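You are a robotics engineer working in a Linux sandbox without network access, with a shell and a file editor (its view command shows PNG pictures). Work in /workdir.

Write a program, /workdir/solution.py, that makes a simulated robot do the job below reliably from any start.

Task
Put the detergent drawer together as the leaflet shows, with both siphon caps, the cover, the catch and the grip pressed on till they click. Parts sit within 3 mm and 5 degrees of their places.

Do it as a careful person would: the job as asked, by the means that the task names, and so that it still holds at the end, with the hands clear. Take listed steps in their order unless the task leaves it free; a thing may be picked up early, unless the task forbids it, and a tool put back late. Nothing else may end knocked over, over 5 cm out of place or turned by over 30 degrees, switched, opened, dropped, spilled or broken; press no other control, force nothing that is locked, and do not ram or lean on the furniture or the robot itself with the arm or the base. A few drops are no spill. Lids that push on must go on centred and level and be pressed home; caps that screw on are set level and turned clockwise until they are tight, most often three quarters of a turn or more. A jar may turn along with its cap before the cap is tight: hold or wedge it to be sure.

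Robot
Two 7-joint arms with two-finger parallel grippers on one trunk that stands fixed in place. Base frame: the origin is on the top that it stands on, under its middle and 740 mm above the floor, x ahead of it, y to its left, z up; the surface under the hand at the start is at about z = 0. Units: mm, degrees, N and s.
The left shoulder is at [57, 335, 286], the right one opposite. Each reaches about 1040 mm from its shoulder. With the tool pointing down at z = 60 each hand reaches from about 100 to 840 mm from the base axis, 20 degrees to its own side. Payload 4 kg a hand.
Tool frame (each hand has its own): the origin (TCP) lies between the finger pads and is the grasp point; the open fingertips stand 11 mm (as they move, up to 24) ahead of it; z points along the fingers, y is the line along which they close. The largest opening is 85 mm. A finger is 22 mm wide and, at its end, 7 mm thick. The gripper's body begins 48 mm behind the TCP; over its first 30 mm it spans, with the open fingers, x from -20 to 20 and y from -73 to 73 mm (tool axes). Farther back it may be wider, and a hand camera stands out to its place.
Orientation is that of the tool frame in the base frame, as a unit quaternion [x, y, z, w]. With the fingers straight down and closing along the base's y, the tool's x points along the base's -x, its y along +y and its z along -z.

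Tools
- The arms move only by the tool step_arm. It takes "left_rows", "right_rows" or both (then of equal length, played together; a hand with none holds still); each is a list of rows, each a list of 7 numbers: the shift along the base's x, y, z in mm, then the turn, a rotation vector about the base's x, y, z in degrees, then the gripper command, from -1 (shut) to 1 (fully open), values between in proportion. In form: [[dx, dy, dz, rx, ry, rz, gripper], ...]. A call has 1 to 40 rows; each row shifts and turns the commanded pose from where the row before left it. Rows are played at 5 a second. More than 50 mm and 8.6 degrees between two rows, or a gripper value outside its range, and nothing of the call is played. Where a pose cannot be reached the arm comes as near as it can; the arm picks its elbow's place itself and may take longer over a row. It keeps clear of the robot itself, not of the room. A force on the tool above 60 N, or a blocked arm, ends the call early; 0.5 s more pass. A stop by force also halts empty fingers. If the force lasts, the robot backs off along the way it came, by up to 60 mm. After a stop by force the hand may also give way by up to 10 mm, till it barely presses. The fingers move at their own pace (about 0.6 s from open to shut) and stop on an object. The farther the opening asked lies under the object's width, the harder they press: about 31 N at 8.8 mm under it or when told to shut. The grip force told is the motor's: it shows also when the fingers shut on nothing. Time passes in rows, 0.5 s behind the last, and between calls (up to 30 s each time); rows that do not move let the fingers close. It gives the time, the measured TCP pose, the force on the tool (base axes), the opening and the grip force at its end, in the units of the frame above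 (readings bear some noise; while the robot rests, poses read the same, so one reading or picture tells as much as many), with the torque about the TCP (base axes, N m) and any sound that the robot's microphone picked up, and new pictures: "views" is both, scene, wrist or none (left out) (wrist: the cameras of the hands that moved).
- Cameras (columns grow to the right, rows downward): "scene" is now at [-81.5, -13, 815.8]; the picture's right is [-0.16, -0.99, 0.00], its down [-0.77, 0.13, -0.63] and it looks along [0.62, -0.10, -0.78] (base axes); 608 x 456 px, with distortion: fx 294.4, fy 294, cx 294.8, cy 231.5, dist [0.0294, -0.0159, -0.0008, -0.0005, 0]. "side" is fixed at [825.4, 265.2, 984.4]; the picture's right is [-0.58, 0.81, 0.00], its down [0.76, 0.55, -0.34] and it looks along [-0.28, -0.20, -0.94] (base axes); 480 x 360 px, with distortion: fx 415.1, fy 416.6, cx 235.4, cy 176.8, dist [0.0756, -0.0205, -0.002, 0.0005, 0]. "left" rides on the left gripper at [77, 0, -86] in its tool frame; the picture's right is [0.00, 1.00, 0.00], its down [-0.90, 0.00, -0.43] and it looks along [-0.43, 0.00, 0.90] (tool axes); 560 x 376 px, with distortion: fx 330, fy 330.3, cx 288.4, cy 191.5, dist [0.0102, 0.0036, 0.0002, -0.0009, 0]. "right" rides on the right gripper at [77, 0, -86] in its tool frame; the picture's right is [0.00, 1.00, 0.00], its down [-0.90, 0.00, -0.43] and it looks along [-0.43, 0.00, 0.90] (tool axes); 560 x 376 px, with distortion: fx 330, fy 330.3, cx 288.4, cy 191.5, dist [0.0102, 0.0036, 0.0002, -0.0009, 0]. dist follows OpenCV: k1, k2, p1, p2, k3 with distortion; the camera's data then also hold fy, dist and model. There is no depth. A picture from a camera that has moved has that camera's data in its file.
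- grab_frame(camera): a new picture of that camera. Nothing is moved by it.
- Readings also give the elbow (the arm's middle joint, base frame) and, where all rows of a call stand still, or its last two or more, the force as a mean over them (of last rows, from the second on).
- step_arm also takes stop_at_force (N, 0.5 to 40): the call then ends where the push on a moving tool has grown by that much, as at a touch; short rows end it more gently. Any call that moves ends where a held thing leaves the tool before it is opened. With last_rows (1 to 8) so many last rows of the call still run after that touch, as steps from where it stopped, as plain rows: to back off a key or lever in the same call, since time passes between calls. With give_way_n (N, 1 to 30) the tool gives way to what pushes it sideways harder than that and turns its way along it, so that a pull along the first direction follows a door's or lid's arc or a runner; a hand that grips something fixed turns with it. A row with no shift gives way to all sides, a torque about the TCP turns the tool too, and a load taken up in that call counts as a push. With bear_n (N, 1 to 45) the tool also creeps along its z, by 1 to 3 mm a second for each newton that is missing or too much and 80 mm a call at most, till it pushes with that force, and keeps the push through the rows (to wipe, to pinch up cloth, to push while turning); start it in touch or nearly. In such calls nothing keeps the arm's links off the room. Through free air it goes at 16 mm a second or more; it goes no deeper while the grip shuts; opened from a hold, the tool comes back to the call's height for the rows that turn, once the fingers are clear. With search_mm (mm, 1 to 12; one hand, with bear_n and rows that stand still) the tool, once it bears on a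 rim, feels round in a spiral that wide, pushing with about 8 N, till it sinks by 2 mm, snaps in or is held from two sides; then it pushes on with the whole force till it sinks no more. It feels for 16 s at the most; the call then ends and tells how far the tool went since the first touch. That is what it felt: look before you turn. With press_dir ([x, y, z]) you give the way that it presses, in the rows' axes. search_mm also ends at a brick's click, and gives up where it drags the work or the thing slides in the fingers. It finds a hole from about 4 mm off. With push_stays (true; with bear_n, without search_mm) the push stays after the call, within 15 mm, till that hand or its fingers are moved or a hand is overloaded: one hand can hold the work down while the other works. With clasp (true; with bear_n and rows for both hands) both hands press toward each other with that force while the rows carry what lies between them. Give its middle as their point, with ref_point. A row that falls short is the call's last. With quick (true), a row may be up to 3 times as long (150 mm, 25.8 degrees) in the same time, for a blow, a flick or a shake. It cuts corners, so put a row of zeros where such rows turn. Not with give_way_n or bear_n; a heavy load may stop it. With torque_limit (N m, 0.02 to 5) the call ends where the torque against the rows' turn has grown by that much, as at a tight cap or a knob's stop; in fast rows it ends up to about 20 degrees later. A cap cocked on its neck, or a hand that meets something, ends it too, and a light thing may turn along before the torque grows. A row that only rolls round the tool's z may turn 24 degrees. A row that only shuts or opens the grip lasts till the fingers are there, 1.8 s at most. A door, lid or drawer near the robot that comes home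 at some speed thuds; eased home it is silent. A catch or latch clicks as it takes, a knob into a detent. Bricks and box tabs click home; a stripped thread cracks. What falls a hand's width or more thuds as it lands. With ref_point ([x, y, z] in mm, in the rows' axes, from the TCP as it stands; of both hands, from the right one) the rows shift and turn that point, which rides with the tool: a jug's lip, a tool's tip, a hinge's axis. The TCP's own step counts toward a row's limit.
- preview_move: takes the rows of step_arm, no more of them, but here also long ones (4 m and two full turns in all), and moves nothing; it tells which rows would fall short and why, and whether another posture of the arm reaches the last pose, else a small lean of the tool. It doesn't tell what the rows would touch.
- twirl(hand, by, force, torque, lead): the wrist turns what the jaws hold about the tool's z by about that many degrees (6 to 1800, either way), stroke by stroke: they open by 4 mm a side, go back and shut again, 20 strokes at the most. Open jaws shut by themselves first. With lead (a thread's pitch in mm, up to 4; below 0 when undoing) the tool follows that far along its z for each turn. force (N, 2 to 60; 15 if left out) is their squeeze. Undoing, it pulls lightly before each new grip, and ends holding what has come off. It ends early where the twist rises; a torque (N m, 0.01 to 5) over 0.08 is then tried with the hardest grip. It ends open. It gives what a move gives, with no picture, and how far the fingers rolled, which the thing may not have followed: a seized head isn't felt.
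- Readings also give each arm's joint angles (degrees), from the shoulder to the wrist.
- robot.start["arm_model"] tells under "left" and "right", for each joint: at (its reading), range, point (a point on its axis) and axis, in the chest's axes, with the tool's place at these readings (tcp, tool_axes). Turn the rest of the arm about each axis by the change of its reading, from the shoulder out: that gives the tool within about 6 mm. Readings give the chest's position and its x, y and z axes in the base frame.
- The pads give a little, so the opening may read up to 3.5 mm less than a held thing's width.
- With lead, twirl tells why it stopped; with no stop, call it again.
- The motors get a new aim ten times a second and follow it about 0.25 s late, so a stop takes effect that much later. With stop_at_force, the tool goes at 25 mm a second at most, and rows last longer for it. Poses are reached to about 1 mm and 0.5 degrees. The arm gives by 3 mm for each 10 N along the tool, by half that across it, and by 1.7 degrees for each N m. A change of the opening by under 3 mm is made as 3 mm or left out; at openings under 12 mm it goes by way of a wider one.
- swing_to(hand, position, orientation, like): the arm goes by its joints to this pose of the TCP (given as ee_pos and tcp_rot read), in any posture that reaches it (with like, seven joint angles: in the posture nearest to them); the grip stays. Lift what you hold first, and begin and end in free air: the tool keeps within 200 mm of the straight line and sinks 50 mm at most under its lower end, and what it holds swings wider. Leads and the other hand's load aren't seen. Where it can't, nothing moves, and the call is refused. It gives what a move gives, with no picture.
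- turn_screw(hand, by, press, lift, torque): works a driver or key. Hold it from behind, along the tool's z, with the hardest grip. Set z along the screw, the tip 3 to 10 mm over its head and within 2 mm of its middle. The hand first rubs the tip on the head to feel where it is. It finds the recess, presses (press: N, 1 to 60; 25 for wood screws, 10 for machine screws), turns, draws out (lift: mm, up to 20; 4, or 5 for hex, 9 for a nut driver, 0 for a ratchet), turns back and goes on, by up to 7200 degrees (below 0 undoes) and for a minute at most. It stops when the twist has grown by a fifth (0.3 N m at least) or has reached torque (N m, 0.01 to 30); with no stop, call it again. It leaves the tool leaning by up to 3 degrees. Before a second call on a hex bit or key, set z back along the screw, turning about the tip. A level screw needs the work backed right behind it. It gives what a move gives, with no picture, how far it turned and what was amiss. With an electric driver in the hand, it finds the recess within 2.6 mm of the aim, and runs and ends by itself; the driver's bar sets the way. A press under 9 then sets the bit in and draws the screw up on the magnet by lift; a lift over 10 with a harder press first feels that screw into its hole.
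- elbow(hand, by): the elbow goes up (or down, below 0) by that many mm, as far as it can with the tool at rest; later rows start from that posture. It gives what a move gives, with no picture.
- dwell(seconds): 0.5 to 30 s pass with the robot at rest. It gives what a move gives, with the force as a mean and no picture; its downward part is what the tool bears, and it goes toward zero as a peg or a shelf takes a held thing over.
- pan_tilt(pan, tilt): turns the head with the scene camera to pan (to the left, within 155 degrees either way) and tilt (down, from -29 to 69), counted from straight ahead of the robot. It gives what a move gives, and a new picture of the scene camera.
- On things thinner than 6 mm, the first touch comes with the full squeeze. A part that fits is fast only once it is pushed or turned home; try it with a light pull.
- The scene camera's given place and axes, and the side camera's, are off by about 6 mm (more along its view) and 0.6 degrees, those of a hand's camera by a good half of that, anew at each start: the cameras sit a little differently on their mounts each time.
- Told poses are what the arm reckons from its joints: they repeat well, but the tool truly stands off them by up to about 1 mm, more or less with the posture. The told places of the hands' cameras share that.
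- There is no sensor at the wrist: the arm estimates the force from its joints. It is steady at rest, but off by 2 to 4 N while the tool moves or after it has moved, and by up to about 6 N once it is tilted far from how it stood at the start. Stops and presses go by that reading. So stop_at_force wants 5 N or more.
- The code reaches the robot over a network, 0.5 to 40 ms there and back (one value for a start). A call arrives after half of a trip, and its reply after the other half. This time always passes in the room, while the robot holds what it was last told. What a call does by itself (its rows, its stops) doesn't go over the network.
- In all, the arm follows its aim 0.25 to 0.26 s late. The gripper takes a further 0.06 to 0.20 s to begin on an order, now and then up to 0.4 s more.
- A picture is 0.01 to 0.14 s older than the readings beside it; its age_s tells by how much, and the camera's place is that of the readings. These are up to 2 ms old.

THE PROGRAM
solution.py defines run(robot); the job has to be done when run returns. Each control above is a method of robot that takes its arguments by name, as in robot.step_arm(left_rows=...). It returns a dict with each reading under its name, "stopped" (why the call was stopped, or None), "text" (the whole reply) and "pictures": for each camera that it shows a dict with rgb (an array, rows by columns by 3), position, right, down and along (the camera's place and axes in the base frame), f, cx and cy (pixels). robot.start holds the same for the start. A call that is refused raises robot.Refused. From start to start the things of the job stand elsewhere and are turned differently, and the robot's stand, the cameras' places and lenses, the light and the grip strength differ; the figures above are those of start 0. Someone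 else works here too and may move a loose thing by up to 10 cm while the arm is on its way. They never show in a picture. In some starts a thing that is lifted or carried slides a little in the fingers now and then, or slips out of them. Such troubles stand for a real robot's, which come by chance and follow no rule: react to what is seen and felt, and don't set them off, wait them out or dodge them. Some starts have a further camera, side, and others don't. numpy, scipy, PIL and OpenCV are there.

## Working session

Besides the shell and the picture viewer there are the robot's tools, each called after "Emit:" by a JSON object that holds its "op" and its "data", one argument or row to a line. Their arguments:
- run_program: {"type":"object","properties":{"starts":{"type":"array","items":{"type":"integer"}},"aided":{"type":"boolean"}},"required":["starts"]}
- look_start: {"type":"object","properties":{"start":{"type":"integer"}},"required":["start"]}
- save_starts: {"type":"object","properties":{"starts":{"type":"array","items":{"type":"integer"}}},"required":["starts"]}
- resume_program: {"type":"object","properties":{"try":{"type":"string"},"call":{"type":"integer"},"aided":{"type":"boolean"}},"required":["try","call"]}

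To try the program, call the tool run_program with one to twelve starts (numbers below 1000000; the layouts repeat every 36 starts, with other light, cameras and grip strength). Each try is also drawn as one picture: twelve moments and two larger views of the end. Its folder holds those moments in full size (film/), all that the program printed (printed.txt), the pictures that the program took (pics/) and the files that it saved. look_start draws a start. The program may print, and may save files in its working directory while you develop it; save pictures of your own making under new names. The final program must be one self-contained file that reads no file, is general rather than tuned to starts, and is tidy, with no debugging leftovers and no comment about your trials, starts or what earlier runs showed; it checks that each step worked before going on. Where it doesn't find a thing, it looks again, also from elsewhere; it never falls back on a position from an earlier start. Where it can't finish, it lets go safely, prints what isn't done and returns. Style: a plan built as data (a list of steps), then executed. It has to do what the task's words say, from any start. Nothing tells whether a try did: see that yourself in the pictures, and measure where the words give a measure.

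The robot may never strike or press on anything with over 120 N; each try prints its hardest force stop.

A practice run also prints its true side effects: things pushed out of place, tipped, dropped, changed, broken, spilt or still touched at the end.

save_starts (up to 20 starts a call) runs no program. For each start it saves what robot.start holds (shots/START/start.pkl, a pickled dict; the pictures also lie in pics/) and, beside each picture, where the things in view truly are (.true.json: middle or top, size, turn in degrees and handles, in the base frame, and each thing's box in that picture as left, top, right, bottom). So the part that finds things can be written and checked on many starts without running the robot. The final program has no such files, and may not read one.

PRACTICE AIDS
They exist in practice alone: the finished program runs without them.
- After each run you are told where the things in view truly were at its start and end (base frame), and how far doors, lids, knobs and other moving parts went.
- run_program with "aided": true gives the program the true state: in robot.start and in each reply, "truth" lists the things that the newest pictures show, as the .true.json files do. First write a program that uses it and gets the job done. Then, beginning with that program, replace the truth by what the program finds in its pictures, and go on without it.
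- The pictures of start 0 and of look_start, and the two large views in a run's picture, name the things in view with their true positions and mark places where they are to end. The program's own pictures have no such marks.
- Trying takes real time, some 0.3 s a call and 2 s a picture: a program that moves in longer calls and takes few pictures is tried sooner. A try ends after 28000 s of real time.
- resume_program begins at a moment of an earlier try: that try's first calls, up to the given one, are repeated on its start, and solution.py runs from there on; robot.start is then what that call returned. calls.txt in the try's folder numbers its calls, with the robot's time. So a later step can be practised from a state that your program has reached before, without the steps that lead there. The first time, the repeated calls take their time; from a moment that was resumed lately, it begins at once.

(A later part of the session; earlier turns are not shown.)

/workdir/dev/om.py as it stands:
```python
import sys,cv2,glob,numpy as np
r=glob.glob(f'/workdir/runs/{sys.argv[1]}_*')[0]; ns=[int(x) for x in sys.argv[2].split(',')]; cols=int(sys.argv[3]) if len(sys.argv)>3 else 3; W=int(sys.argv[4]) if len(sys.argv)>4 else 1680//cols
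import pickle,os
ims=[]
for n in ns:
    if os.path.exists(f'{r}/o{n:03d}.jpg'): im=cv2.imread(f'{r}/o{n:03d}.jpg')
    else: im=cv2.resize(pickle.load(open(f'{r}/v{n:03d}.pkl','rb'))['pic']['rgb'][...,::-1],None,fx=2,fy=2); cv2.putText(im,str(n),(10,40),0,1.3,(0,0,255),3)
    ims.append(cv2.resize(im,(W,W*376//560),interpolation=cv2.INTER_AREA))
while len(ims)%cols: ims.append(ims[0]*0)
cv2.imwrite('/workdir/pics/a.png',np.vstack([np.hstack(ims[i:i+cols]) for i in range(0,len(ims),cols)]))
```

```bash
cd /workdir && cat runs/010_start4/log.txt | cut -c1-260
```

```text
[0 0s] calibrated left 0.96 [ 77.1    1.73 -94.6 ]
[0 0s] calibrated right 0.98 [ 79.71  -2.18 -90.3 ]
[22 42s] detect leaflet [(0.69, 213, array([ 541., -329.,  133.]))]
[22 42s] detect body [(0.87, 2207, array([513., 132.,  23.]))]
[22 42s] detect stand [(0.78, 393, array([677.,  78.,   7.]))]
[22 42s] detect liquid flap [(0.89, 191, array([655.,  71.,  34.]))]
[22 42s] detect powder comb [(0.81, 163, array([702.,  85.,  34.]))]
[22 42s] detect softener cover [(0.93, 838, array([552., -94.,  11.]))]
[22 42s] detect front panel [(0.87, 650, array([328., 110.,  37.])), (0.78, 463, array([336., 108.,  37.])), (0.65, 63, array([ 797., -355.,   40.]))]
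[22 42s] detect release catch [(0.75, 77, array([232., -70.,   7.]))]
[22 42s] detect first siphon cap [(0.93, 190, array([384., -70.,   6.])), (0.93, 189, array([384., -70.,   6.])), (0.93, 189, array([384., -70.,   6.]))]
[22 42s] detect second siphon cap [(0.86, 154, array([682., -93.,   7.])), (0.91, 144, array([682., -93.,   7.])), (0.9, 143, array([682., -93.,   7.]))]
[22 42s] detect grip [(0.88, 284, array([ 198., -167.,    6.])), (0.88, 283, array([ 199., -168.,    6.])), (0.68, 149, array([ 209., -174.,    7.]))]
[22 42s]   (view 2 3 4 5 6 7 )
[22 42s] MOVE powder comb left 7 7 4 True [491.82 209.84   0.37]
[26 74s] take powder comb 0.94 274 [ 1.05  2.14 -0.09] [-0.06  0.03 -1.16]
[26 74s]   (view 8 )
[30 79s] gripped 4.1 4 [-1.1  -0.94 -0.1 ] [-1.4 -0.5 -0.2]
[36 88s] in hand 0.8 217 [-8.47 -0.04  5.56] [10.03  0.13 -0.07]
[36 88s] measure body 0.95 3146 [-0.53  0.76 -2.03] [-0.19  0.05 -0.2 ]
[36 88s]   (view 9 )
[36 88s] off 8.13
[39 90s] in hand 0.81 178 [ 1.37 -0.01 -1.19] [-0.58 -0.09  0.04]
[39 90s] measure body 0.93 3011 [ 0.49 -0.27 -0.15] [-0.07  0.22  0.01]
[39 90s]   (view 10 )
[39 90s] off 0.9
[41 94s]   >> step_arm stopped in row 13 (left hand): the force on the tool changed by as much as was asked; the commanded pose now lies on the row's line, as far along as the tool got []
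[41 94s] pushed 8 [ 0.77  0.02 37.37] [-1.4 -0.7  0.1] 0
[42 97s]   >> step_arm stopped in row 9 (left hand): the force on the tool changed by as much as was asked; the commanded pose now lies on the row's line, as far along as the tool got []
[42 97s] pushed 20 [ 0.87  0.22 34.97] [ 0.  -1.7 -1.4] 0
[44 98s] in hand 0.82 280 [ 9.11  0.11 -1.  ] [-13.7    0.1    0.06]
[44 98s] measure body 0.76 3307 [3.34 2.38 0.17] [-0.01 -0.09 -0.27]
[44 98s] rel [-3.01 -4.74 38.78]
[48 102s] measure body 0.93 3238 [-0.16 -2.47  0.11] [ 0.14 -0.13  0.02]
[48 102s] check 0.5 [ 0.25 -1.47 -0.03] [ 0.06  0.38 -0.25]
[48 102s]   (view 12 )
[48 102s] MOVE liquid flap left 0 0 4 True [479.6   96.53  -1.41]
[52 109s] take liquid flap 0.8 290 [-0.04  2.04  0.06] [-0.04 -0.05 -0.29]
[52 109s]   (view 13 )
[56 114s] gripped 4.1 4 [ 0.54 -0.86 -0.18] [-0.2 -0.9 -0.9]
[62 125s] in hand 0.93 214 [-0.92  0.03  0.43] [ 0.38 -0.08  0.31]
[62 125s] measure body 0.91 3187 [ 2.64  0.09 -0.18] [0.18 0.1  0.  ]
[62 125s]   (view 14 )
[62 125s] off 2.06
[65 127s] in hand 0.89 231 [3.15 0.03 1.31] [-3.15  0.18  0.09]
[65 127s] measure body 0.92 3065 [ 0.14 -0.15 -0.22] [0.1  0.02 0.04]
[65 127s]   (view 15 )
[65 127s] off 3.41
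[68 129s] in hand 0.9 248 [ 2.39  0.03 -1.29] [-1.32 -0.04 -0.02]
[68 129s] measure body 0.9 3124 [ 0.2  -0.18  0.19] [-0.06 -0.04 -0.01]
[68 129s]   (view 16 )
[68 129s] off 2.1
[70 132s]   >> step_arm stopped in row 8 (left hand): the force on the tool changed by as much as was asked; the commanded pose now lies on the row's line, as far along as the tool got []
[70 132s] pushed 8 [-0.   -0.73 45.15] [-1.2 -0.8 -0.1] 0
[71 134s]   >> step_arm stopped in row 9 (left hand): the force on the tool changed by as much as was asked; the commanded pose now lies on the row's line, as far along as the tool got []
[71 134s] pushed 20 [ 0.4  -0.83 44.65] [-0.8  0.8  0.3] 0
[73 135s] in hand 0.87 237 [-1.55 -0.01  0.84] [0.91 0.   0.01]
[73 135s] measure body 0.88 3108 [ 1.27 -0.38  0.17] [-0.01 -0.05  0.15]
[73 135s] rel [-0.2   0.6  44.17]
[77 140s] measure body 0.92 3273 [-0.08  0.32  0.06] [-0.01  0.08  0.02]
[77 140s] check 0.77 [0.31 0.84 4.26] [-0.49 -1.81  2.27]
[77 140s]   (view 18 )
[83 154s] hole 0.39 0.78
[83 154s]   (view 19 )
[83 154s] MOVE first siphon cap left 30 60 18 False [374.77  28.27   0.  ]
[90 170s] take first siphon cap 0.94 154 [0.07 6.89 0.2 ] [-0.08 -0.01 -0.14]
[90 170s]   (view 20 )
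[94 175s] gripped 18.1 18 [-0.6   0.61  0.26] [ 0.3 -2.5  0.9]
[100 188s] in hand 0.91 120 [-0.69 -1.19  0.27] [1.24 0.24 0.14]
[100 188s]   (view 21 )
[103 194s] set down [-0.38  0.23 -3.48] [2.  1.9 1.2]
[105 197s] MOVE first siphon cap left 0 0 18 True [564.29 219.36  -1.53]
[113 208s] take first siphon cap 0.99 142 [-2.72 -1.76 -1.32] [-0.12  0.19 -0.  ]
[113 208s]   (view 22 )
[117 213s] gripped 17.3 18 [ 0.16 -0.07 -0.04] [ 0.1  2.  -1. ]
[125 229s] in hand 1.0 110 [-0.34  0.19  0.13] [1.22 1.18 0.01]
[125 229s] measure body 0.93 2359 [ 0.05  0.46 -0.23] [0.1  0.11 0.07]
[125 229s]   (view 23 )
[125 229s] off 2.64
[128 231s] in hand 1.0 110 [ 0.3  -0.09 -0.66] [ 0.67 -0.01  0.01]
[128 231s] measure body 0.92 2401 [-0.03  0.09  0.12] [-0.   -0.04  0.01]
[128 231s]   (view 24 )
[128 231s] off 0.13
[130 234s]   >> step_arm stopped in row 5 (left hand): the force on the tool changed by as much as was asked; the commanded pose now lies on the row's line, as far along as the tool got []
[130 234s] pushed 8 [ 0.24 -0.67 36.84] [-1.8 -0.2  0.9] 0
[131 236s]   >> step_arm stopped in row 11 (left hand): the force on the tool changed by as much as was asked; the commanded pose now lies on the row's line, as far along as the tool got []
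[131 236s] pushed 20 [ 3.34 -0.27 35.94] [-0.6 -0.3  2.4] 0
[133 237s] in hand 0.92 105 [ 2.7   0.24 -2.19] [-2.46 -1.14 -0.01]
[133 237s] measure body 0.88 2403 [ 0.23 -0.15 -0.42] [ 0.02 -0.07 -0.04]
[133 237s] rel [ 0.85  1.   38.37]
[139 248s]   >> step_arm stopped in row 22 (left hand): the force on the tool changed by as much as was asked; the commanded pose now lies on the row's line, as far along as the tool got []
[139 248s] pressed 6 [ 0.14 -0.48 -5.21] [-0.6  0.8  0. ] 0
[140 250s] pressed 20 [ 1.44 -0.48 -5.31] [-6.  -1.1 16.8] 0
[141 253s] pressed 36 [ 2.84 -0.58 -5.31] [-8.  -0.7 36.6] 0
[144 255s] measure body 0.91 2506 [ 0.28 -0.01 -0.02] [ 0.01  0.01 -0.07]
[144 255s] check 0.16 [1.75 4.06 4.83] [-0.62 -1.03  0.  ]
[144 255s]   (view 26 )
[150 263s] hole 0.32 0.79
[150 263s]   (view 27 )
[150 263s] MOVE second siphon cap left 30 60 18 False [625.41 -44.54   0.  ]
[154 272s] take second siphon cap 0.87 163 [-0.35  0.31  0.11] [0.04 0.12 0.26]
[154 272s]   (view 28 )
[158 277s] gripped 18.1 18 [ 0.21 -0.56 -0.44] [ 0.5 -1.3  1.2]
[165 297s] in hand 0.94 113 [-1.68  0.67  1.77] [-0.92 -0.1  -0.06]
[165 297s]   (view 29 )
[168 302s] set down [-0.03 -0.64 -5.32] [ 1.1 -1.3 -1.1]
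[170 305s] MOVE second siphon cap left 0 0 18 True [557.27 164.24  -2.07]
[177 318s] take second siphon cap 0.62 141 [-3.48 -0.25 -1.57] [ 0.15  0.19 -0.  ]
[177 318s]   (view 30 )
[181 323s] gripped 18.1 18 [-0.07 -0.26 -0.26] [ 0.9  0.1 -0.4]
[187 334s] in hand 0.87 123 [-0.61 -0.14  0.06] [2.19 1.26 0.01]
[187 334s] measure body 0.89 2854 [-0.27  0.26  0.23] [-0.06  0.11  0.  ]
[187 334s]   (view 31 )
[187 334s] off 2.39
[190 336s] in hand 0.83 123 [-0.03 -0.08 -0.1 ] [ 0.22 -0.19 -0.  ]
[190 336s] measure body 0.88 2958 [-0.13  0.1   0.06] [-0.03 -0.03 -0.02]
[190 336s]   (view 32 )
[190 336s] off 0.1
[192 339s]   >> step_arm stopped in row 6 (left hand): the force on the tool changed by as much as was asked; the commanded pose now lies on the row's line, as far along as the tool got []
[192 339s] pushed 8 [ 0.58 -0.3  34.13] [ 0.4 -0.6 -1.9] 0
[193 345s]   >> step_arm stopped in row 26 (left hand): the force on the tool changed by as much as was asked; the commanded pose now lies on the row's line, as far along as the tool got []
[193 345s] pushed 20 [-0.32 -0.7   5.33] [-1.4 -0.5  1. ] 0
[195 346s] in hand 0.87 114 [-0.32  0.43 -0.18] [-0.35  0.47 -0.  ]
[195 346s] measure body 0.83 2994 [ 1.68  0.61 -0.2 ] [ 0.02 -0.09 -0.24]
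[195 346s] rel [ 0.75 -1.44  5.54]
[201 356s]   >> step_arm stopped in row 15 (left hand): the force on the tool changed by as much as was asked; the commanded pose now lies on the row's line, as far along as the tool got []
[201 356s] pressed 6 [-0.05  0.24  2.59] [0.6 0.  1.5] 0
[202 358s]   >> step_arm stopped in row 11 (left hand): the force on the tool changed by as much as was asked; the commanded pose now lies on the row's line, as far along as the tool got []
[202 358s] pressed 20 [-0.05  0.74  1.49] [ 1.6 -1.5 -1.7] 0
[203 361s] pressed 36 [ 2.45 -1.06  1.19] [-4.1  1.7 28.9] 0
[206 364s] measure body 0.88 3169 [ 0.58 -1.38  0.07] [-0.04  0.07  0.49]
[206 364s] check 0.75 [ 0.65 -1.55  0.25] [-0.05 -0.28 -0.27]
[206 364s]   (view 34 )
[206 364s] MOVE softener cover left 0 0 10 True [562.89 191.68  40.51]
[211 370s] take softener cover 0.88 790 [ 2.73 -1.29 -2.17] [0.06 0.04 0.04]
[211 370s]   (view 35 )
[215 375s] gripped 10.0 10 [ 0.03  0.59 -0.71] [ 1.5 -1.9 -1.5]
[221 384s] in hand 0.81 923 [ 2.45 -0.   -0.27] [-0.11  1.03  0.08]
[221 384s] measure body 0.91 1102 [-1.42  1.58  0.57] [-0.2  -0.13 -0.01]
[221 384s]   (view 36 )
[221 384s] off 3.84
[224 386s] in hand 0.83 915 [-0.75  0.05  0.33] [-0.04 -0.43  0.15]
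[224 386s] measure body 0.77 1402 [-1.63 -1.36  0.13] [ 0.73 -0.12  0.01]
[224 386s]   (view 37 )
[224 386s] off 3.23
[227 388s] in hand 0.81 895 [-2.05  0.14 -0.75] [-0.16  1.54  0.13]
[227 388s] measure body 0.52 1478 [-0.17 -0.98  0.26] [ 0.34 -0.49  0.91]
[227 388s] FAILED the body is not where it was
[229 392s] MOVE release catch left 0 1 24 True [543.87  72.59  35.11]
[233 398s] take release catch 0.89 153 [ 0.72  1.13 -2.64] [0.12 0.05 0.  ]
[233 398s]   (view 39 )
[237 404s] gripped 23.5 24 [-0.1   0.11 -0.25] [ 0.3 -1.5 -1.4]
[243 415s] in hand 0.92 134 [-2.33 -0.05  2.17] [0.95 0.03 0.  ]
[243 415s] measure body 0.91 2171 [-1.79 -0.3  -0.15] [-0.25  0.07  1.7 ]
[243 415s]   (view 40 )
[243 415s] off 4.68
[246 418s] in hand 1.0 132 [-0.71 -0.1   1.28] [-0.08  0.03 -0.01]
[246 418s] measure body 0.92 2157 [ 0.01  0.14 -0.  ] [-0.13  0.01 -0.01]
[246 418s]   (view 41 )
[246 418s] off 0.66
[248 422s] pushed 8 [ 0.52 -0.15 -2.81] [-0.4 -2.2  2.1] 0
[249 422s] pushed 20 [ 0.32 -0.15 -2.81] [ 0.3 -2.3  3.6] 0
[251 423s] in hand 0.94 132 [ 0.15  0.1  -0.87] [0.03 0.18 0.  ]
[251 423s] measure body 0.92 2110 [-1.01  0.17 -0.33] [-0.14 -0.03 -0.44]
[251 423s] rel [ 0.31  1.5  -1.93]
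[257 434s]   >> step_arm stopped in row 19 (left hand): the force on the tool changed by as much as was asked; the commanded pose now lies on the row's line, as far along as the tool got []
[257 434s] pressed 6 [ 0.46 -1.12  1.2 ] [ 0.1 -1.7  0.3] 0
[258 436s]   >> step_arm stopped in row 10 (left hand): the force on the tool changed by as much as was asked; the commanded pose now lies on the row's line, as far along as the tool got []
[258 436s] pressed 20 [ 0.56 -1.12  1.2 ] [-1.2 -0.7  0.6] 0
[259 439s] pressed 36 [ 0.76 -1.02 -0.3 ] [-8.   2.8 28.8] 0
[262 441s] measure body 0.93 2371 [-0.25  0.51  0.29] [0.21 0.07 0.12]
[262 441s] check 0.84 [-0.26  1.01 -2.52] [-0.19 -1.06 -0.68]
[262 441s]   (view 43 )
[262 441s] MOVE front panel left 0 0 14 True [502.91   2.44  -5.13]
[266 450s] take front panel 0.95 862 [ 1.5   1.04 -1.67] [-0.01  0.   -0.09]
[266 450s]   (view 44 )
[270 455s] gripped 13.5 14 [ 0.15 -0.11 -0.9 ] [ 0.2 -1.2 -1.6]
[277 466s] in hand 0.91 859 [-0.57 -0.29  1.27] [ 0.32 -0.28  0.01]
[277 466s] measure body 0.93 1995 [-0.29 -0.32 -0.02] [-0.28  0.22 -0.07]
[277 466s]   (view 45 )
[277 466s] off 3.38
[280 468s] in hand 0.9 858 [ 0.25 -0.24  0.15] [-0.22 -0.17  0.09]
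[280 468s] measure body 0.92 1923 [ 0.09  0.12 -0.  ] [-0.    0.04 -0.01]
[280 468s]   (view 46 )
[280 468s] off 0.47
[282 477s]   >> step_arm stopped in row 39 (left hand): the force on the tool changed by as much as was asked; the commanded pose now lies on the row's line, as far along as the tool got []
[282 477s] pushed 8 [ 0.51 -0.3  -1.08] [ 0.4 -1.   2.3] 0
[283 478s] pushed 20 [ 0.41 -0.3  -1.18] [ 0.8 -0.6  5.7] 0
[285 479s] in hand 0.94 859 [-0.13 -0.11 -0.21] [ 0.13 -0.07  0.07]
[285 479s] measure body 0.91 1745 [-0.17 -0.05 -0.19] [-0.02  0.01 -0.03]
[285 479s] rel [ 0.27  1.05 -1.02]
[289 483s] measure body 0.92 2053 [0.01 0.06 0.44] [ 0.   -0.05  0.02]
[289 483s] check 0.98 [ 0.24  0.93 -0.88] [-0.01 -0.4   0.04]
[289 483s]   (view 48 )
[289 483s] MOVE grip left 0 0 20 True [502.74   2.26  65.87]
[294 497s] take grip 0.9 393 [ 0.16 -0.66 -1.8 ] [-0.09 -0.11  0.14]
[294 497s]   (view 49 )
[298 502s] gripped 20.0 20 [-0.85 -0.19  1.02] [ 0.  -2.5 -0.1]
[304 517s] in hand 0.93 373 [-0.96 -0.08  2.08] [ 0.33 -0.05  0.33]
[304 517s] measure front panel 0.98 305 [ 0.44 -0.2  -0.22] [ 0.16 -0.13 -0.04]
[304 517s]   (view 50 )
[304 517s] off 2.01
[307 520s] in hand 0.9 377 [ 0.1  -0.04 -0.03] [-0.72 -0.04  0.02]
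[307 520s] measure front panel 0.98 266 [ 0.4   0.12 -0.  ] [-0.07 -0.24  0.18]
[307 520s]   (view 51 )
[307 520s] off 0.57
[309 524s]   >> step_arm stopped in row 13 (left hand): the force on the tool changed by as much as was asked; the commanded pose now lies on the row's line, as far along as the tool got []
[309 524s] pushed 8 [ 0.24 -0.22  0.  ] [-0.7 -1.8  0.8] 0
[310 525s] pushed 20 [ 0.34 -0.12  0.  ] [-1.8 -2.4  6.8] 0
[312 526s] in hand 0.86 375 [ 0.11  0.05 -0.34] [ 0.12  0.13 -0.04]
[312 526s] measure front panel 0.97 382 [ 0.15 -0.05 -0.63] [-0.12 -0.41 -0.08]
[312 526s] rel [-0.19  0.39  0.78]
[318 537s]   >> step_arm stopped in row 18 (left hand): the force on the tool changed by as much as was asked; the commanded pose now lies on the row's line, as far along as the tool got []
[318 537s] pressed 6 [-0.13 -0.75  1.24] [ 1.2 -1.7  2.5] 0
[319 540s]   >> step_arm stopped in row 11 (left hand): the force on the tool changed by as much as was asked; the commanded pose now lies on the row's line, as far along as the tool got []
[319 540s] pressed 20 [-0.33 -0.95  1.14] [-0.5 -4.   0.3] 0
[320 542s] pressed 36 [ 0.37 -2.05  0.74] [-6.1  1.1 26.3] 0
[323 545s] measure front panel 0.95 274 [-0.28  0.34  0.11] [-0.08  0.17 -0.07]
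[323 545s] check 0.95 [-0.28  0.9  -1.07] [ 0.51 -0.71  0.01]
[323 545s]   (view 53 )
[324 548s] END cpu 57.74 pics 54
```

View /workdir/runs/010_start4/film.png

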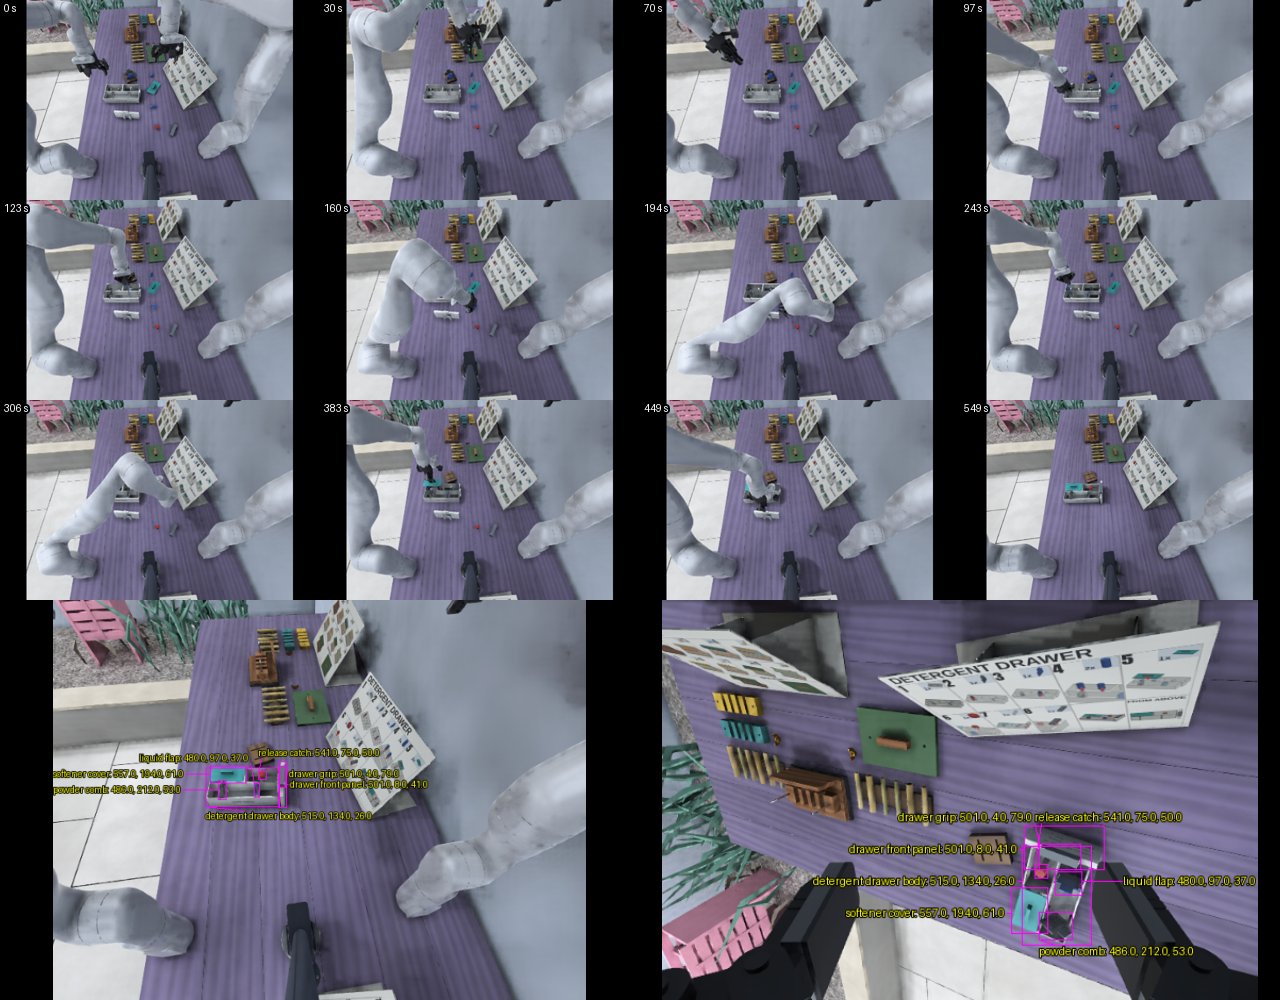

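```bash
cd /workdir && python dev/om.py 010 8,9,10,12,13,14,16,18,19 3 620 && ls runs/010_start4 | head -20 && sed -n 136,146p runs/010_start4/calls.txt | cut -c1-400
```

```text
calls.txt
film
film.png
log.txt
o002.jpg
o003.jpg
o004.jpg
o005.jpg
o006.jpg
o007.jpg
o008.jpg
o009.jpg
o010.jpg
o012.jpg
o013.jpg
o014.jpg
o015.jpg
o016.jpg
o018.jpg
o019.jpg
136 241.4 s step_arm
137 242.6 s swing_to
138 243.4 s step_arm
139 248.3 s step_arm
140 250.4 s step_arm
141 252.6 s step_arm
142 253.7 s step_arm
143 254.7 s dwell
144 254.8 s grab_frame
145 256.3 s swing_to
146 257.9 s swing_to
```

View /workdir/pics/a.png

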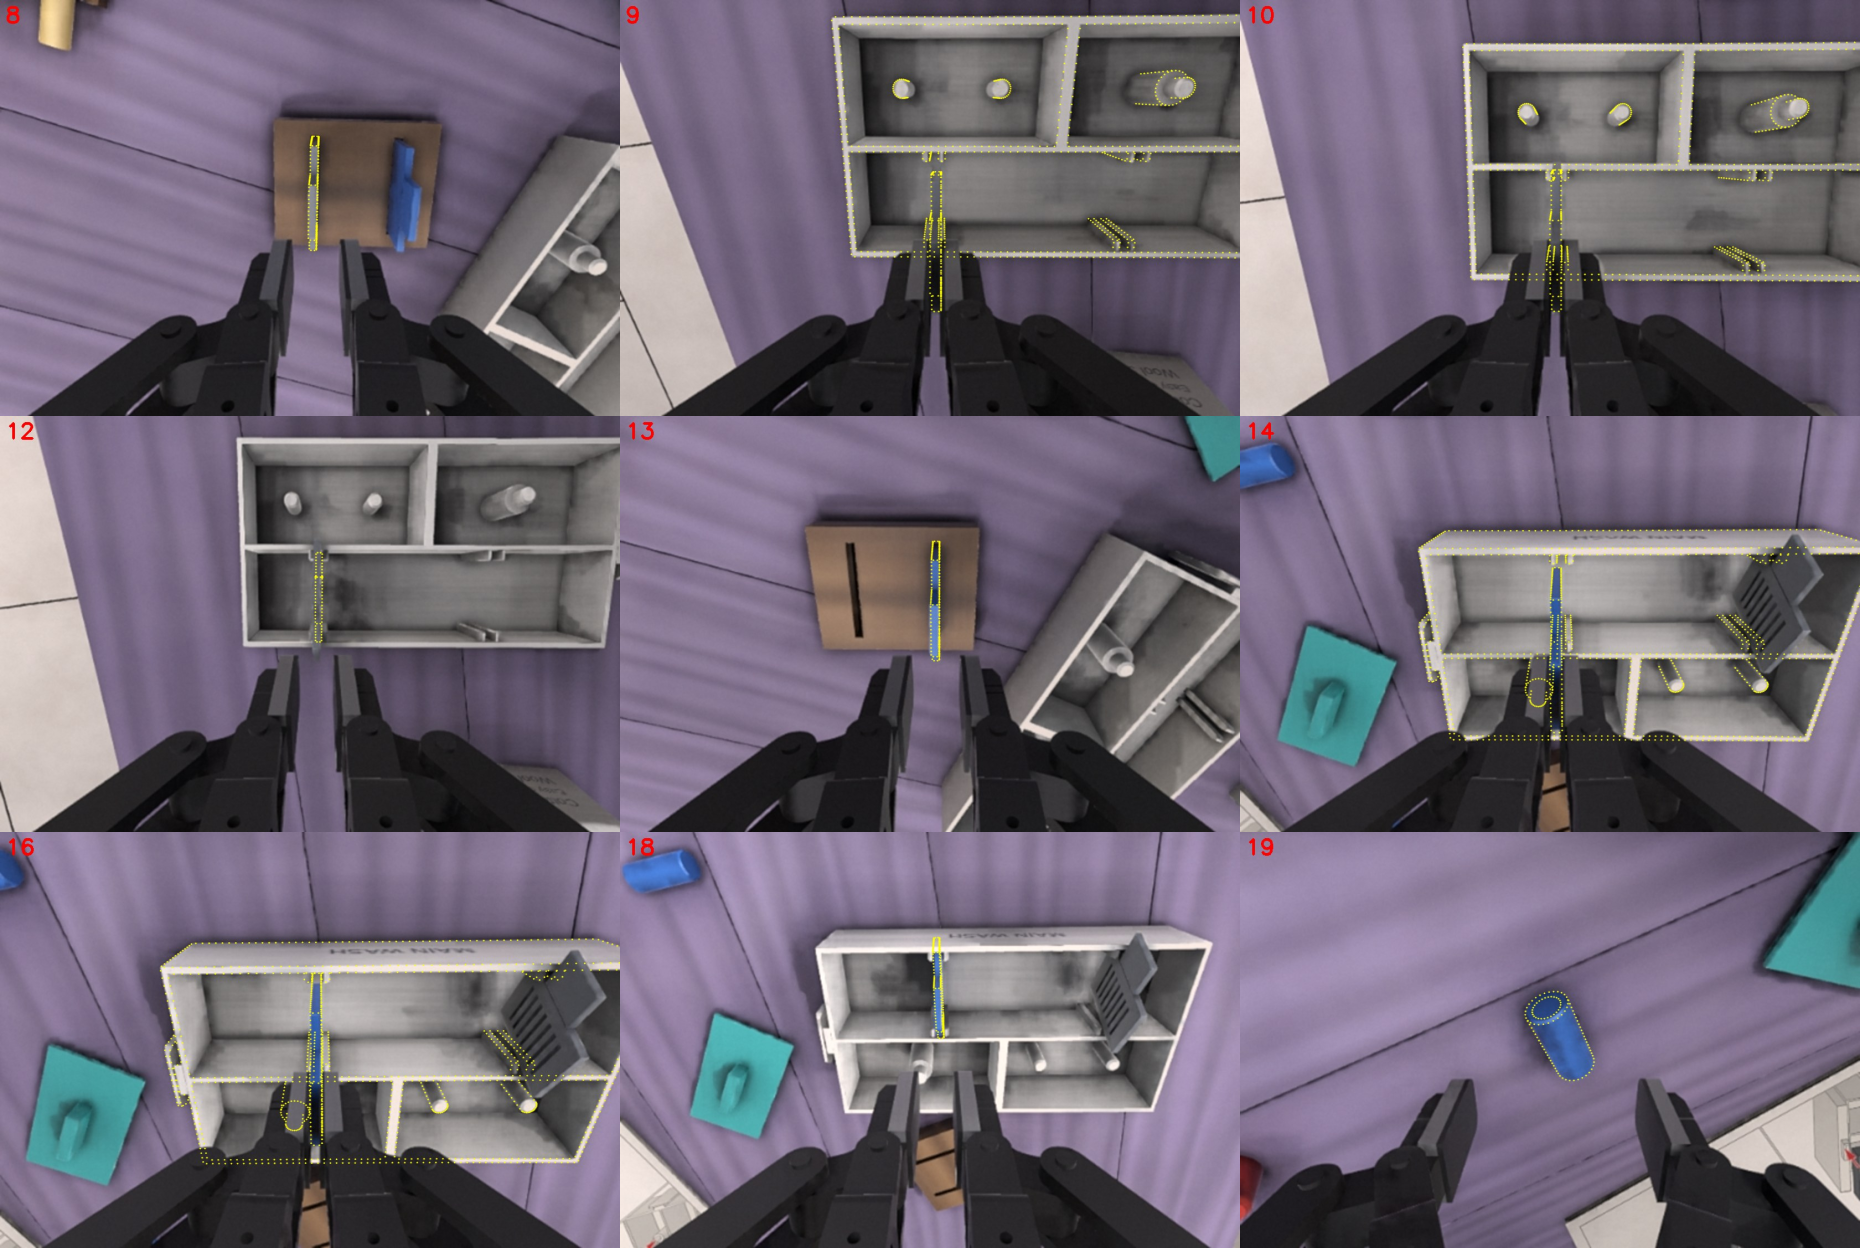

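```bash
cd /workdir && python dev/om.py 010 21,22,24,26,27,32,34,36,37 3 620 && cp pics/a.png pics/b.png && python dev/om.py 010 39,41,43,46,48,51,53,44,49 3 620
```

```text
(no output)
```

View /workdir/pics/b.png

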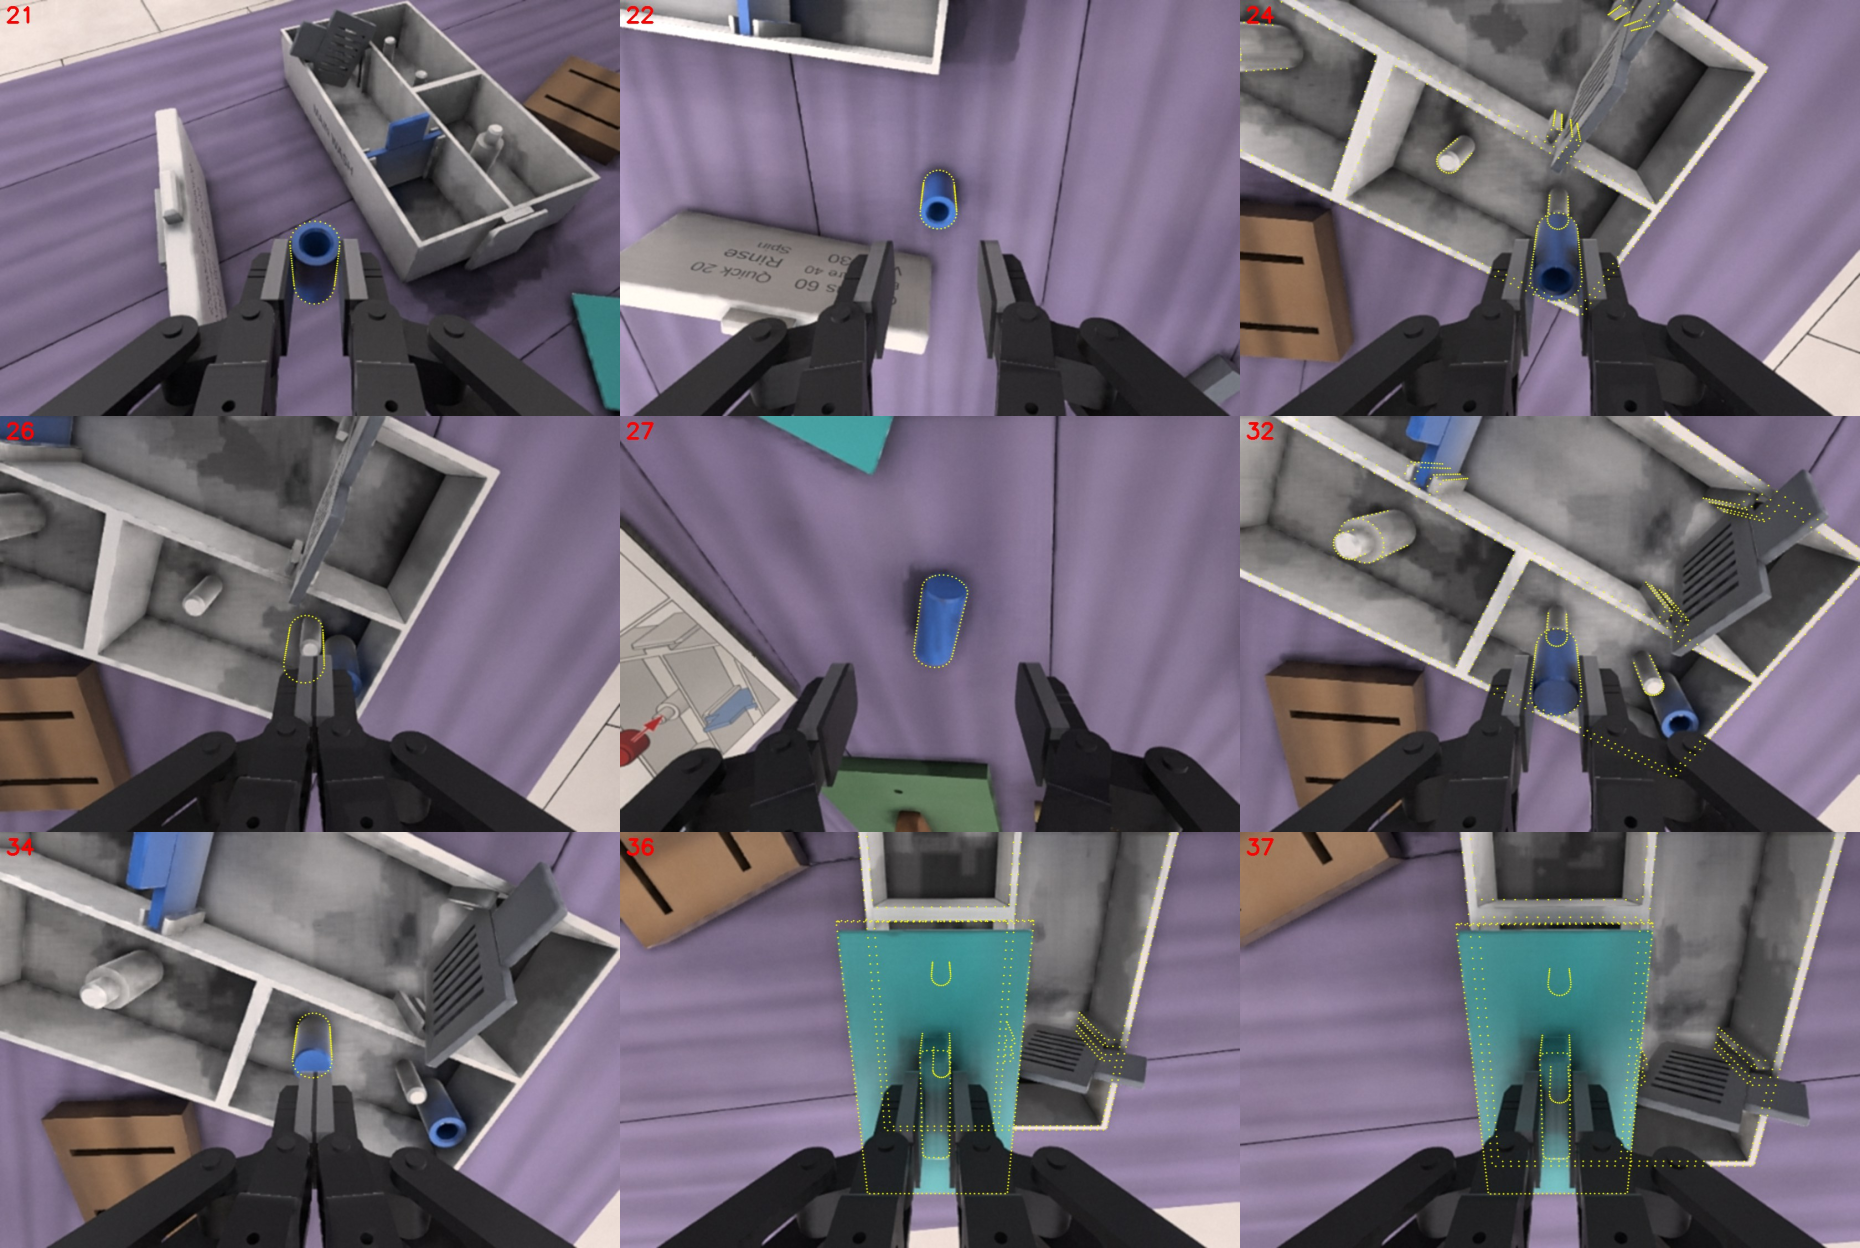

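View /workdir/pics/a.png

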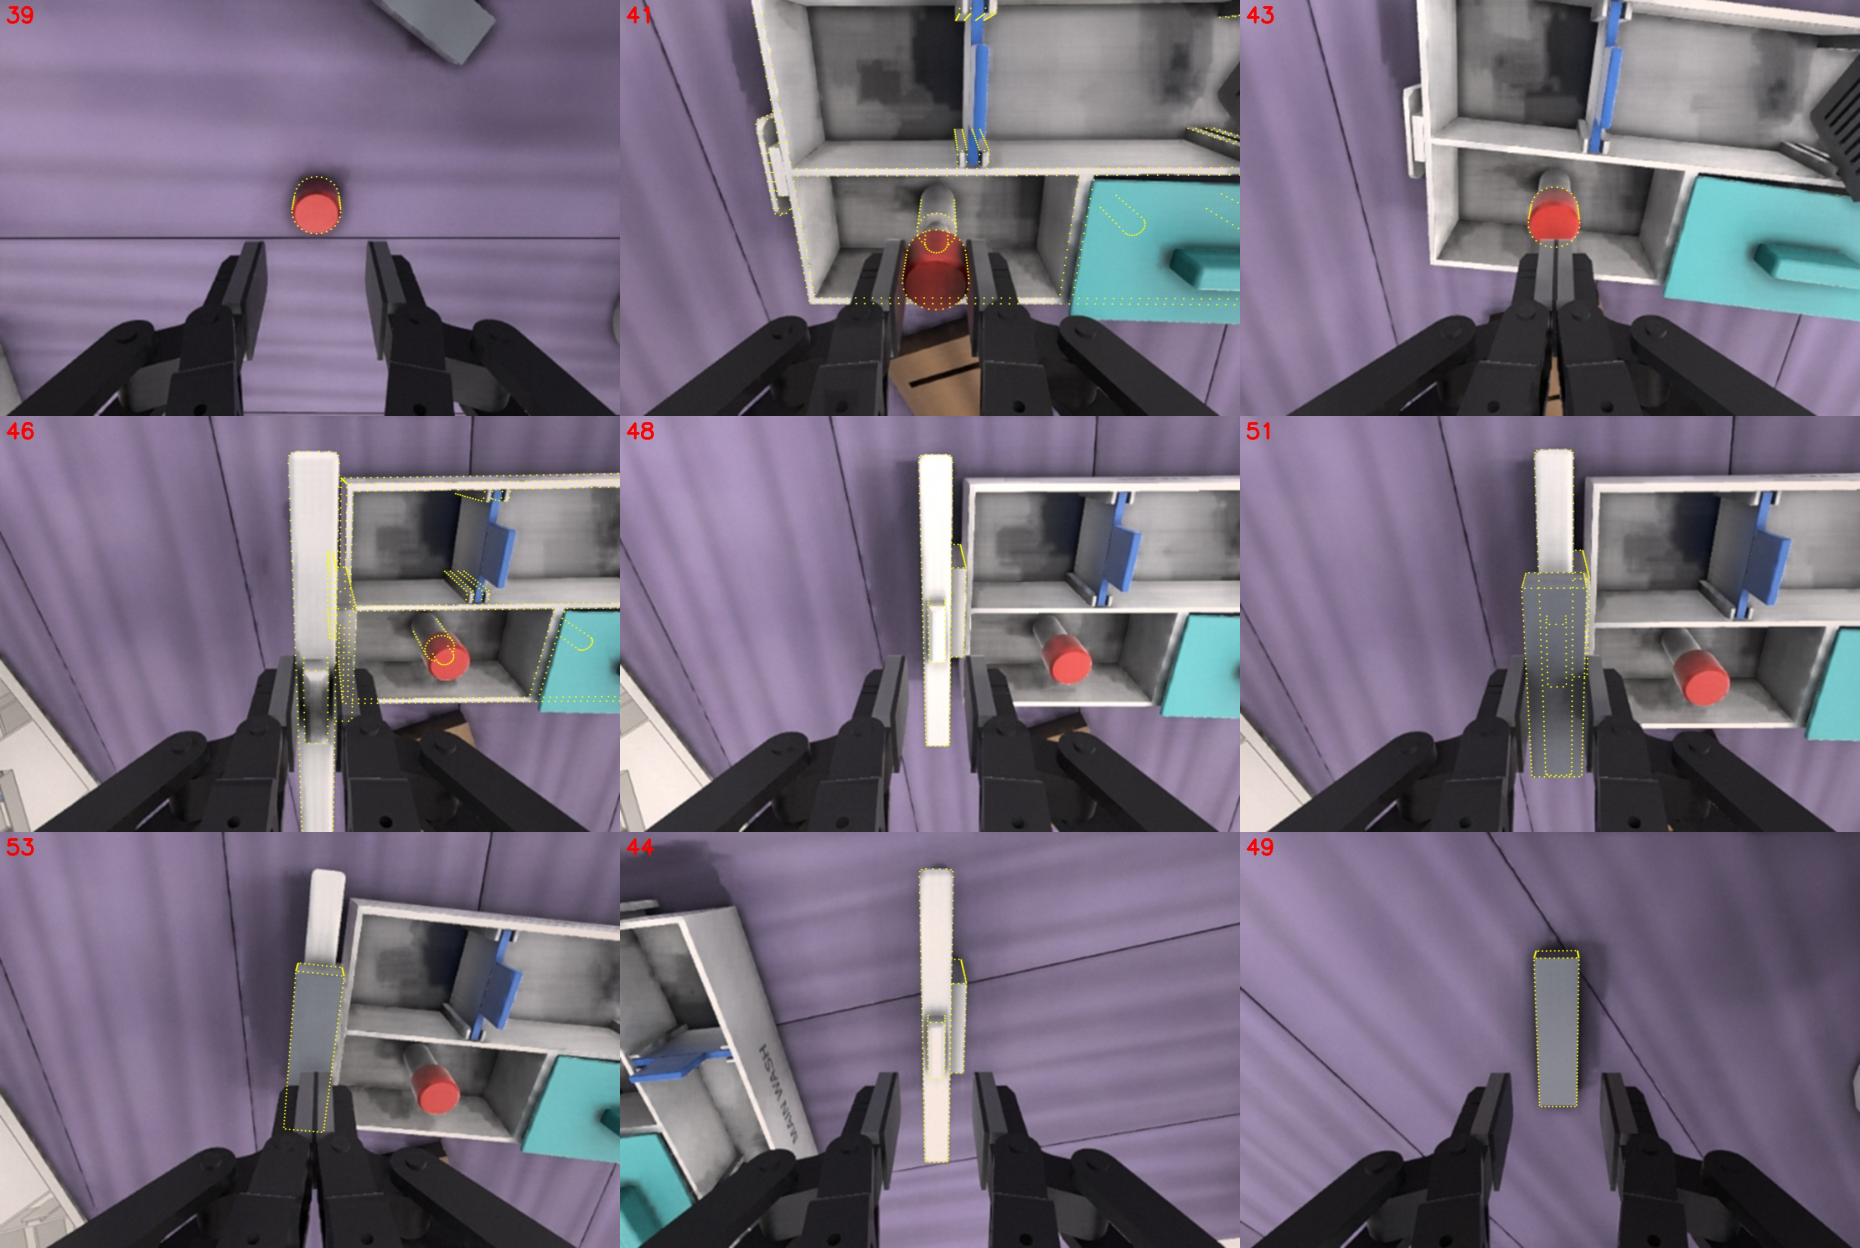

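```bash
cd /workdir && sed -n 244,262p runs/010_start4/calls.txt && cat > solution.py <<'EOF'
def run(robot):
    def go(rows, **k):
        r = robot.step_arm(left_rows=rows, **k)
        print(rows[0], len(rows), k, '\n ', {q: r[q] for q in r if q not in ('text', 'pictures') and not q.startswith(('right', 'chest', 'head'))}, '\n  TEXT', r['text'][:400].replace('\n', ' | '), '...', r['text'][-300:].replace('\n', ' | '))
        return r
    go([[0,0,-1.5,0,0,0,-1]]*14, stop_at_force=8)
    for n in (10, 20, 30, 45):
        go([[0,0,0,0,0,0,-1]]*10, bear_n=n)
    go([[0,0,1,0,0,0,-1]]*12, stop_at_force=12)
EOF
```

```text
244 416.6 s step_arm
245 417.6 s dwell
246 417.7 s grab_frame
247 418.6 s step_arm
248 421.7 s step_arm
249 422.4 s step_arm
250 423.4 s dwell
251 423.4 s grab_frame
252 424.5 s step_arm
253 426.4 s step_arm
254 427.6 s step_arm
255 428.6 s swing_to
256 429.3 s step_arm
257 433.6 s step_arm
258 436.1 s step_arm
259 439.0 s step_arm
260 440.1 s step_arm
261 441.2 s dwell
262 441.2 s grab_frame
```

Emit:
{"op": "resume_program", "data": {
  "try": "010_start4",
  "call": 247
}}

```text
start 4: the program ran to its end; ended at 433 s after 6 calls; force stops 0; side effects: sd body is still touched; sd catch is still touched; picture: runs/011_start4/film.png
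truly, at the start (base frame, mm): detergent drawer body middle [515.0, 134.0, 26.0], turned -98.0 degrees; liquid flap middle [656.0, 73.0, 38.0], turned -164.0 degrees; powder comb middle [704.0, 87.0, 38.0], turned -164.0 degrees; drawer front panel middle [329.0, 110.0, 40.0], turned -13.0 degrees; siphon cap middle [682.0, -92.0, 9.0], turned 161.0 degrees; siphon cap middle [385.0, -70.0, 9.0], turned 94.0 degrees; softener cover middle [553.0, -93.0, 13.0], turned 144.0 degrees; release catch middle [233.0, -69.0, 10.0], turned 118.0 degrees; drawer grip middle [199.0, -167.0, 8.0], turned -124.0 degrees; slotted drying stand middle [680.0, 80.0, 9.0], turned -164.0 degrees; detergent drawer leaflet middle [556.0, -326.0, 133.0], turned -170.0 degrees
truly, at the end (base frame, mm): detergent drawer body middle [516.0, 133.0, 26.0], turned -97.0 degrees; liquid flap middle [480.0, 96.0, 37.0], turned 83.0 degrees; powder comb middle [487.0, 211.0, 53.0], turned -97.0 degrees; drawer front panel middle [329.0, 110.0, 40.0], turned -13.0 degrees; siphon cap middle [552.0, 165.0, 24.0], turned 86.0 degrees; siphon cap middle [569.0, 240.0, 24.0], turned 107.0 degrees; softener cover middle [559.0, 192.0, 61.0], turned -98.0 degrees; release catch middle [541.0, 74.0, 50.0], turned 16.0 degrees; drawer grip middle [199.0, -167.0, 8.0], turned -124.0 degrees; slotted drying stand middle [680.0, 80.0, 9.0], turned -163.0 degrees; medium bamboo cane middle [865.0, 0.0, 17.0], turned 180.0 degrees; thick bamboo cane middle [909.0, 0.0, 19.0], turned 180.0 degrees; detergent drawer leaflet middle [556.0, -326.0, 133.0], turned -170.0 degrees; thin bamboo cane middle [953.0, 0.0, 16.0], turned 180.0 degrees; cane rest middle [975.0, 0.0, 7.0], turned 180.0 degrees
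0.11], 'left_grip_width': 21.9, 'left_grasp_force': 27.0, 'left_joint angles': [25.6, 50.2, -3.8, 83.9, 4.1, 46.0, 155.1], 'left_elbow': [354.1, 195.1, 556.1], "left joints allow a turn about the tool's z of": [60.0, -360.0]} 
  TEXT clock: 431.9 | left_ee_pos: [544.6, 73.1, 28.5] | left_tcp_rot: [0.052, 0.999, 0.0, 0.001] | left_ft_force: [-2.8, 0.9, 32.4] | left_mean force: [-2.79, 2.51, 31.0] | left_wrist_torque: [0.38, 0.1, 0.11] | left_grip_width: 21.9 | left_grasp_force: 27.0 | left_joint angles: [25.6, 50.2, -3.8, 83.9, 4.1, 46.0, 155.1] | left_elbow: [354.1, 195.1, 556.1] | right_ee_pos: [443.0, -325.2, 621.8] | right_tcp_rot: [0.693, -0.68 ... right_joint angles: [2.1, -0.1, 1.4, 52.1, 0.2, 102.0, -90.0] | right_elbow: [59.8, -335.1, 707.1] | left joints allow a turn about the tool's z of: [60.0, -360.0] | chest position: [0.0, 0.2, 285.8] | chest axes: [[1.0, 0.0, 0.0006], [0.0, 1.0, 0.0001], [-0.0006, -0.0001, 1.0]] | head pan, tilt: [-7.7, 57.4]
[0, 0, 1, 0, 0, 0, -1] 12 {'stop_at_force': 12} 
  {'stopped': "stopped in row 2 (left hand): the force on the tool changed by as much as was asked; the commanded pose now lies on the row's line, as far along as the tool got", 'clock': 432.9, 'left_ee_pos': [543.3, 73.6, 28.6], 'left_tcp_rot': [0.052, 0.999, 0.0, 0.0], 'left_ft_force': [-1.8, -1.1, 1.4], 'left_wrist_torque': [0.22, -0.06, 0.15], 'left_grip_width': 21.9, 'left_grasp_force': 27.6, 'left_joint angles': [25.2, 50.1, -4.5, 84.2, 4.9, 46.0, 154.5], 'left_elbow': [353.8, 197.9, 556.1], "left joints allow a turn about the tool's z of": [60.0, -360.0], 'stopped in row 2 (left hand)': "the force on the tool changed by as much as was asked; the commanded pose now lies on the row's line, as far along as the tool got"} 
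  TEXT clock: 432.9 | left_ee_pos: [543.3, 73.6, 28.6] | left_tcp_rot: [0.052, 0.999, 0.0, 0.0] | left_ft_force: [-1.8, -1.1, 1.4] | left_wrist_torque: [0.22, -0.06, 0.15] | left_grip_width: 21.9 | left_grasp_force: 27.6 | left_joint angles: [25.2, 50.1, -4.5, 84.2, 4.9, 46.0, 154.5] | left_elbow: [353.8, 197.9, 556.1] | right_ee_pos: [443.4, -325.1, 621.6] | right_tcp_rot: [0.693, -0.685, 0.159, -0.159] | right_ft_force: [-0 ... 0.0, -360.0] | chest position: [0.1, 0.2, 285.8] | chest axes: [[1.0, 0.0, 0.0], [0.0, 1.0, 0.0], [0.0, 0.0, 1.0]] | head pan, tilt: [-7.7, 57.4] | stopped in row 2 (left hand): the force on the tool changed by as much as was asked; the commanded pose now lies on the row's line, as far along as the tool got
```

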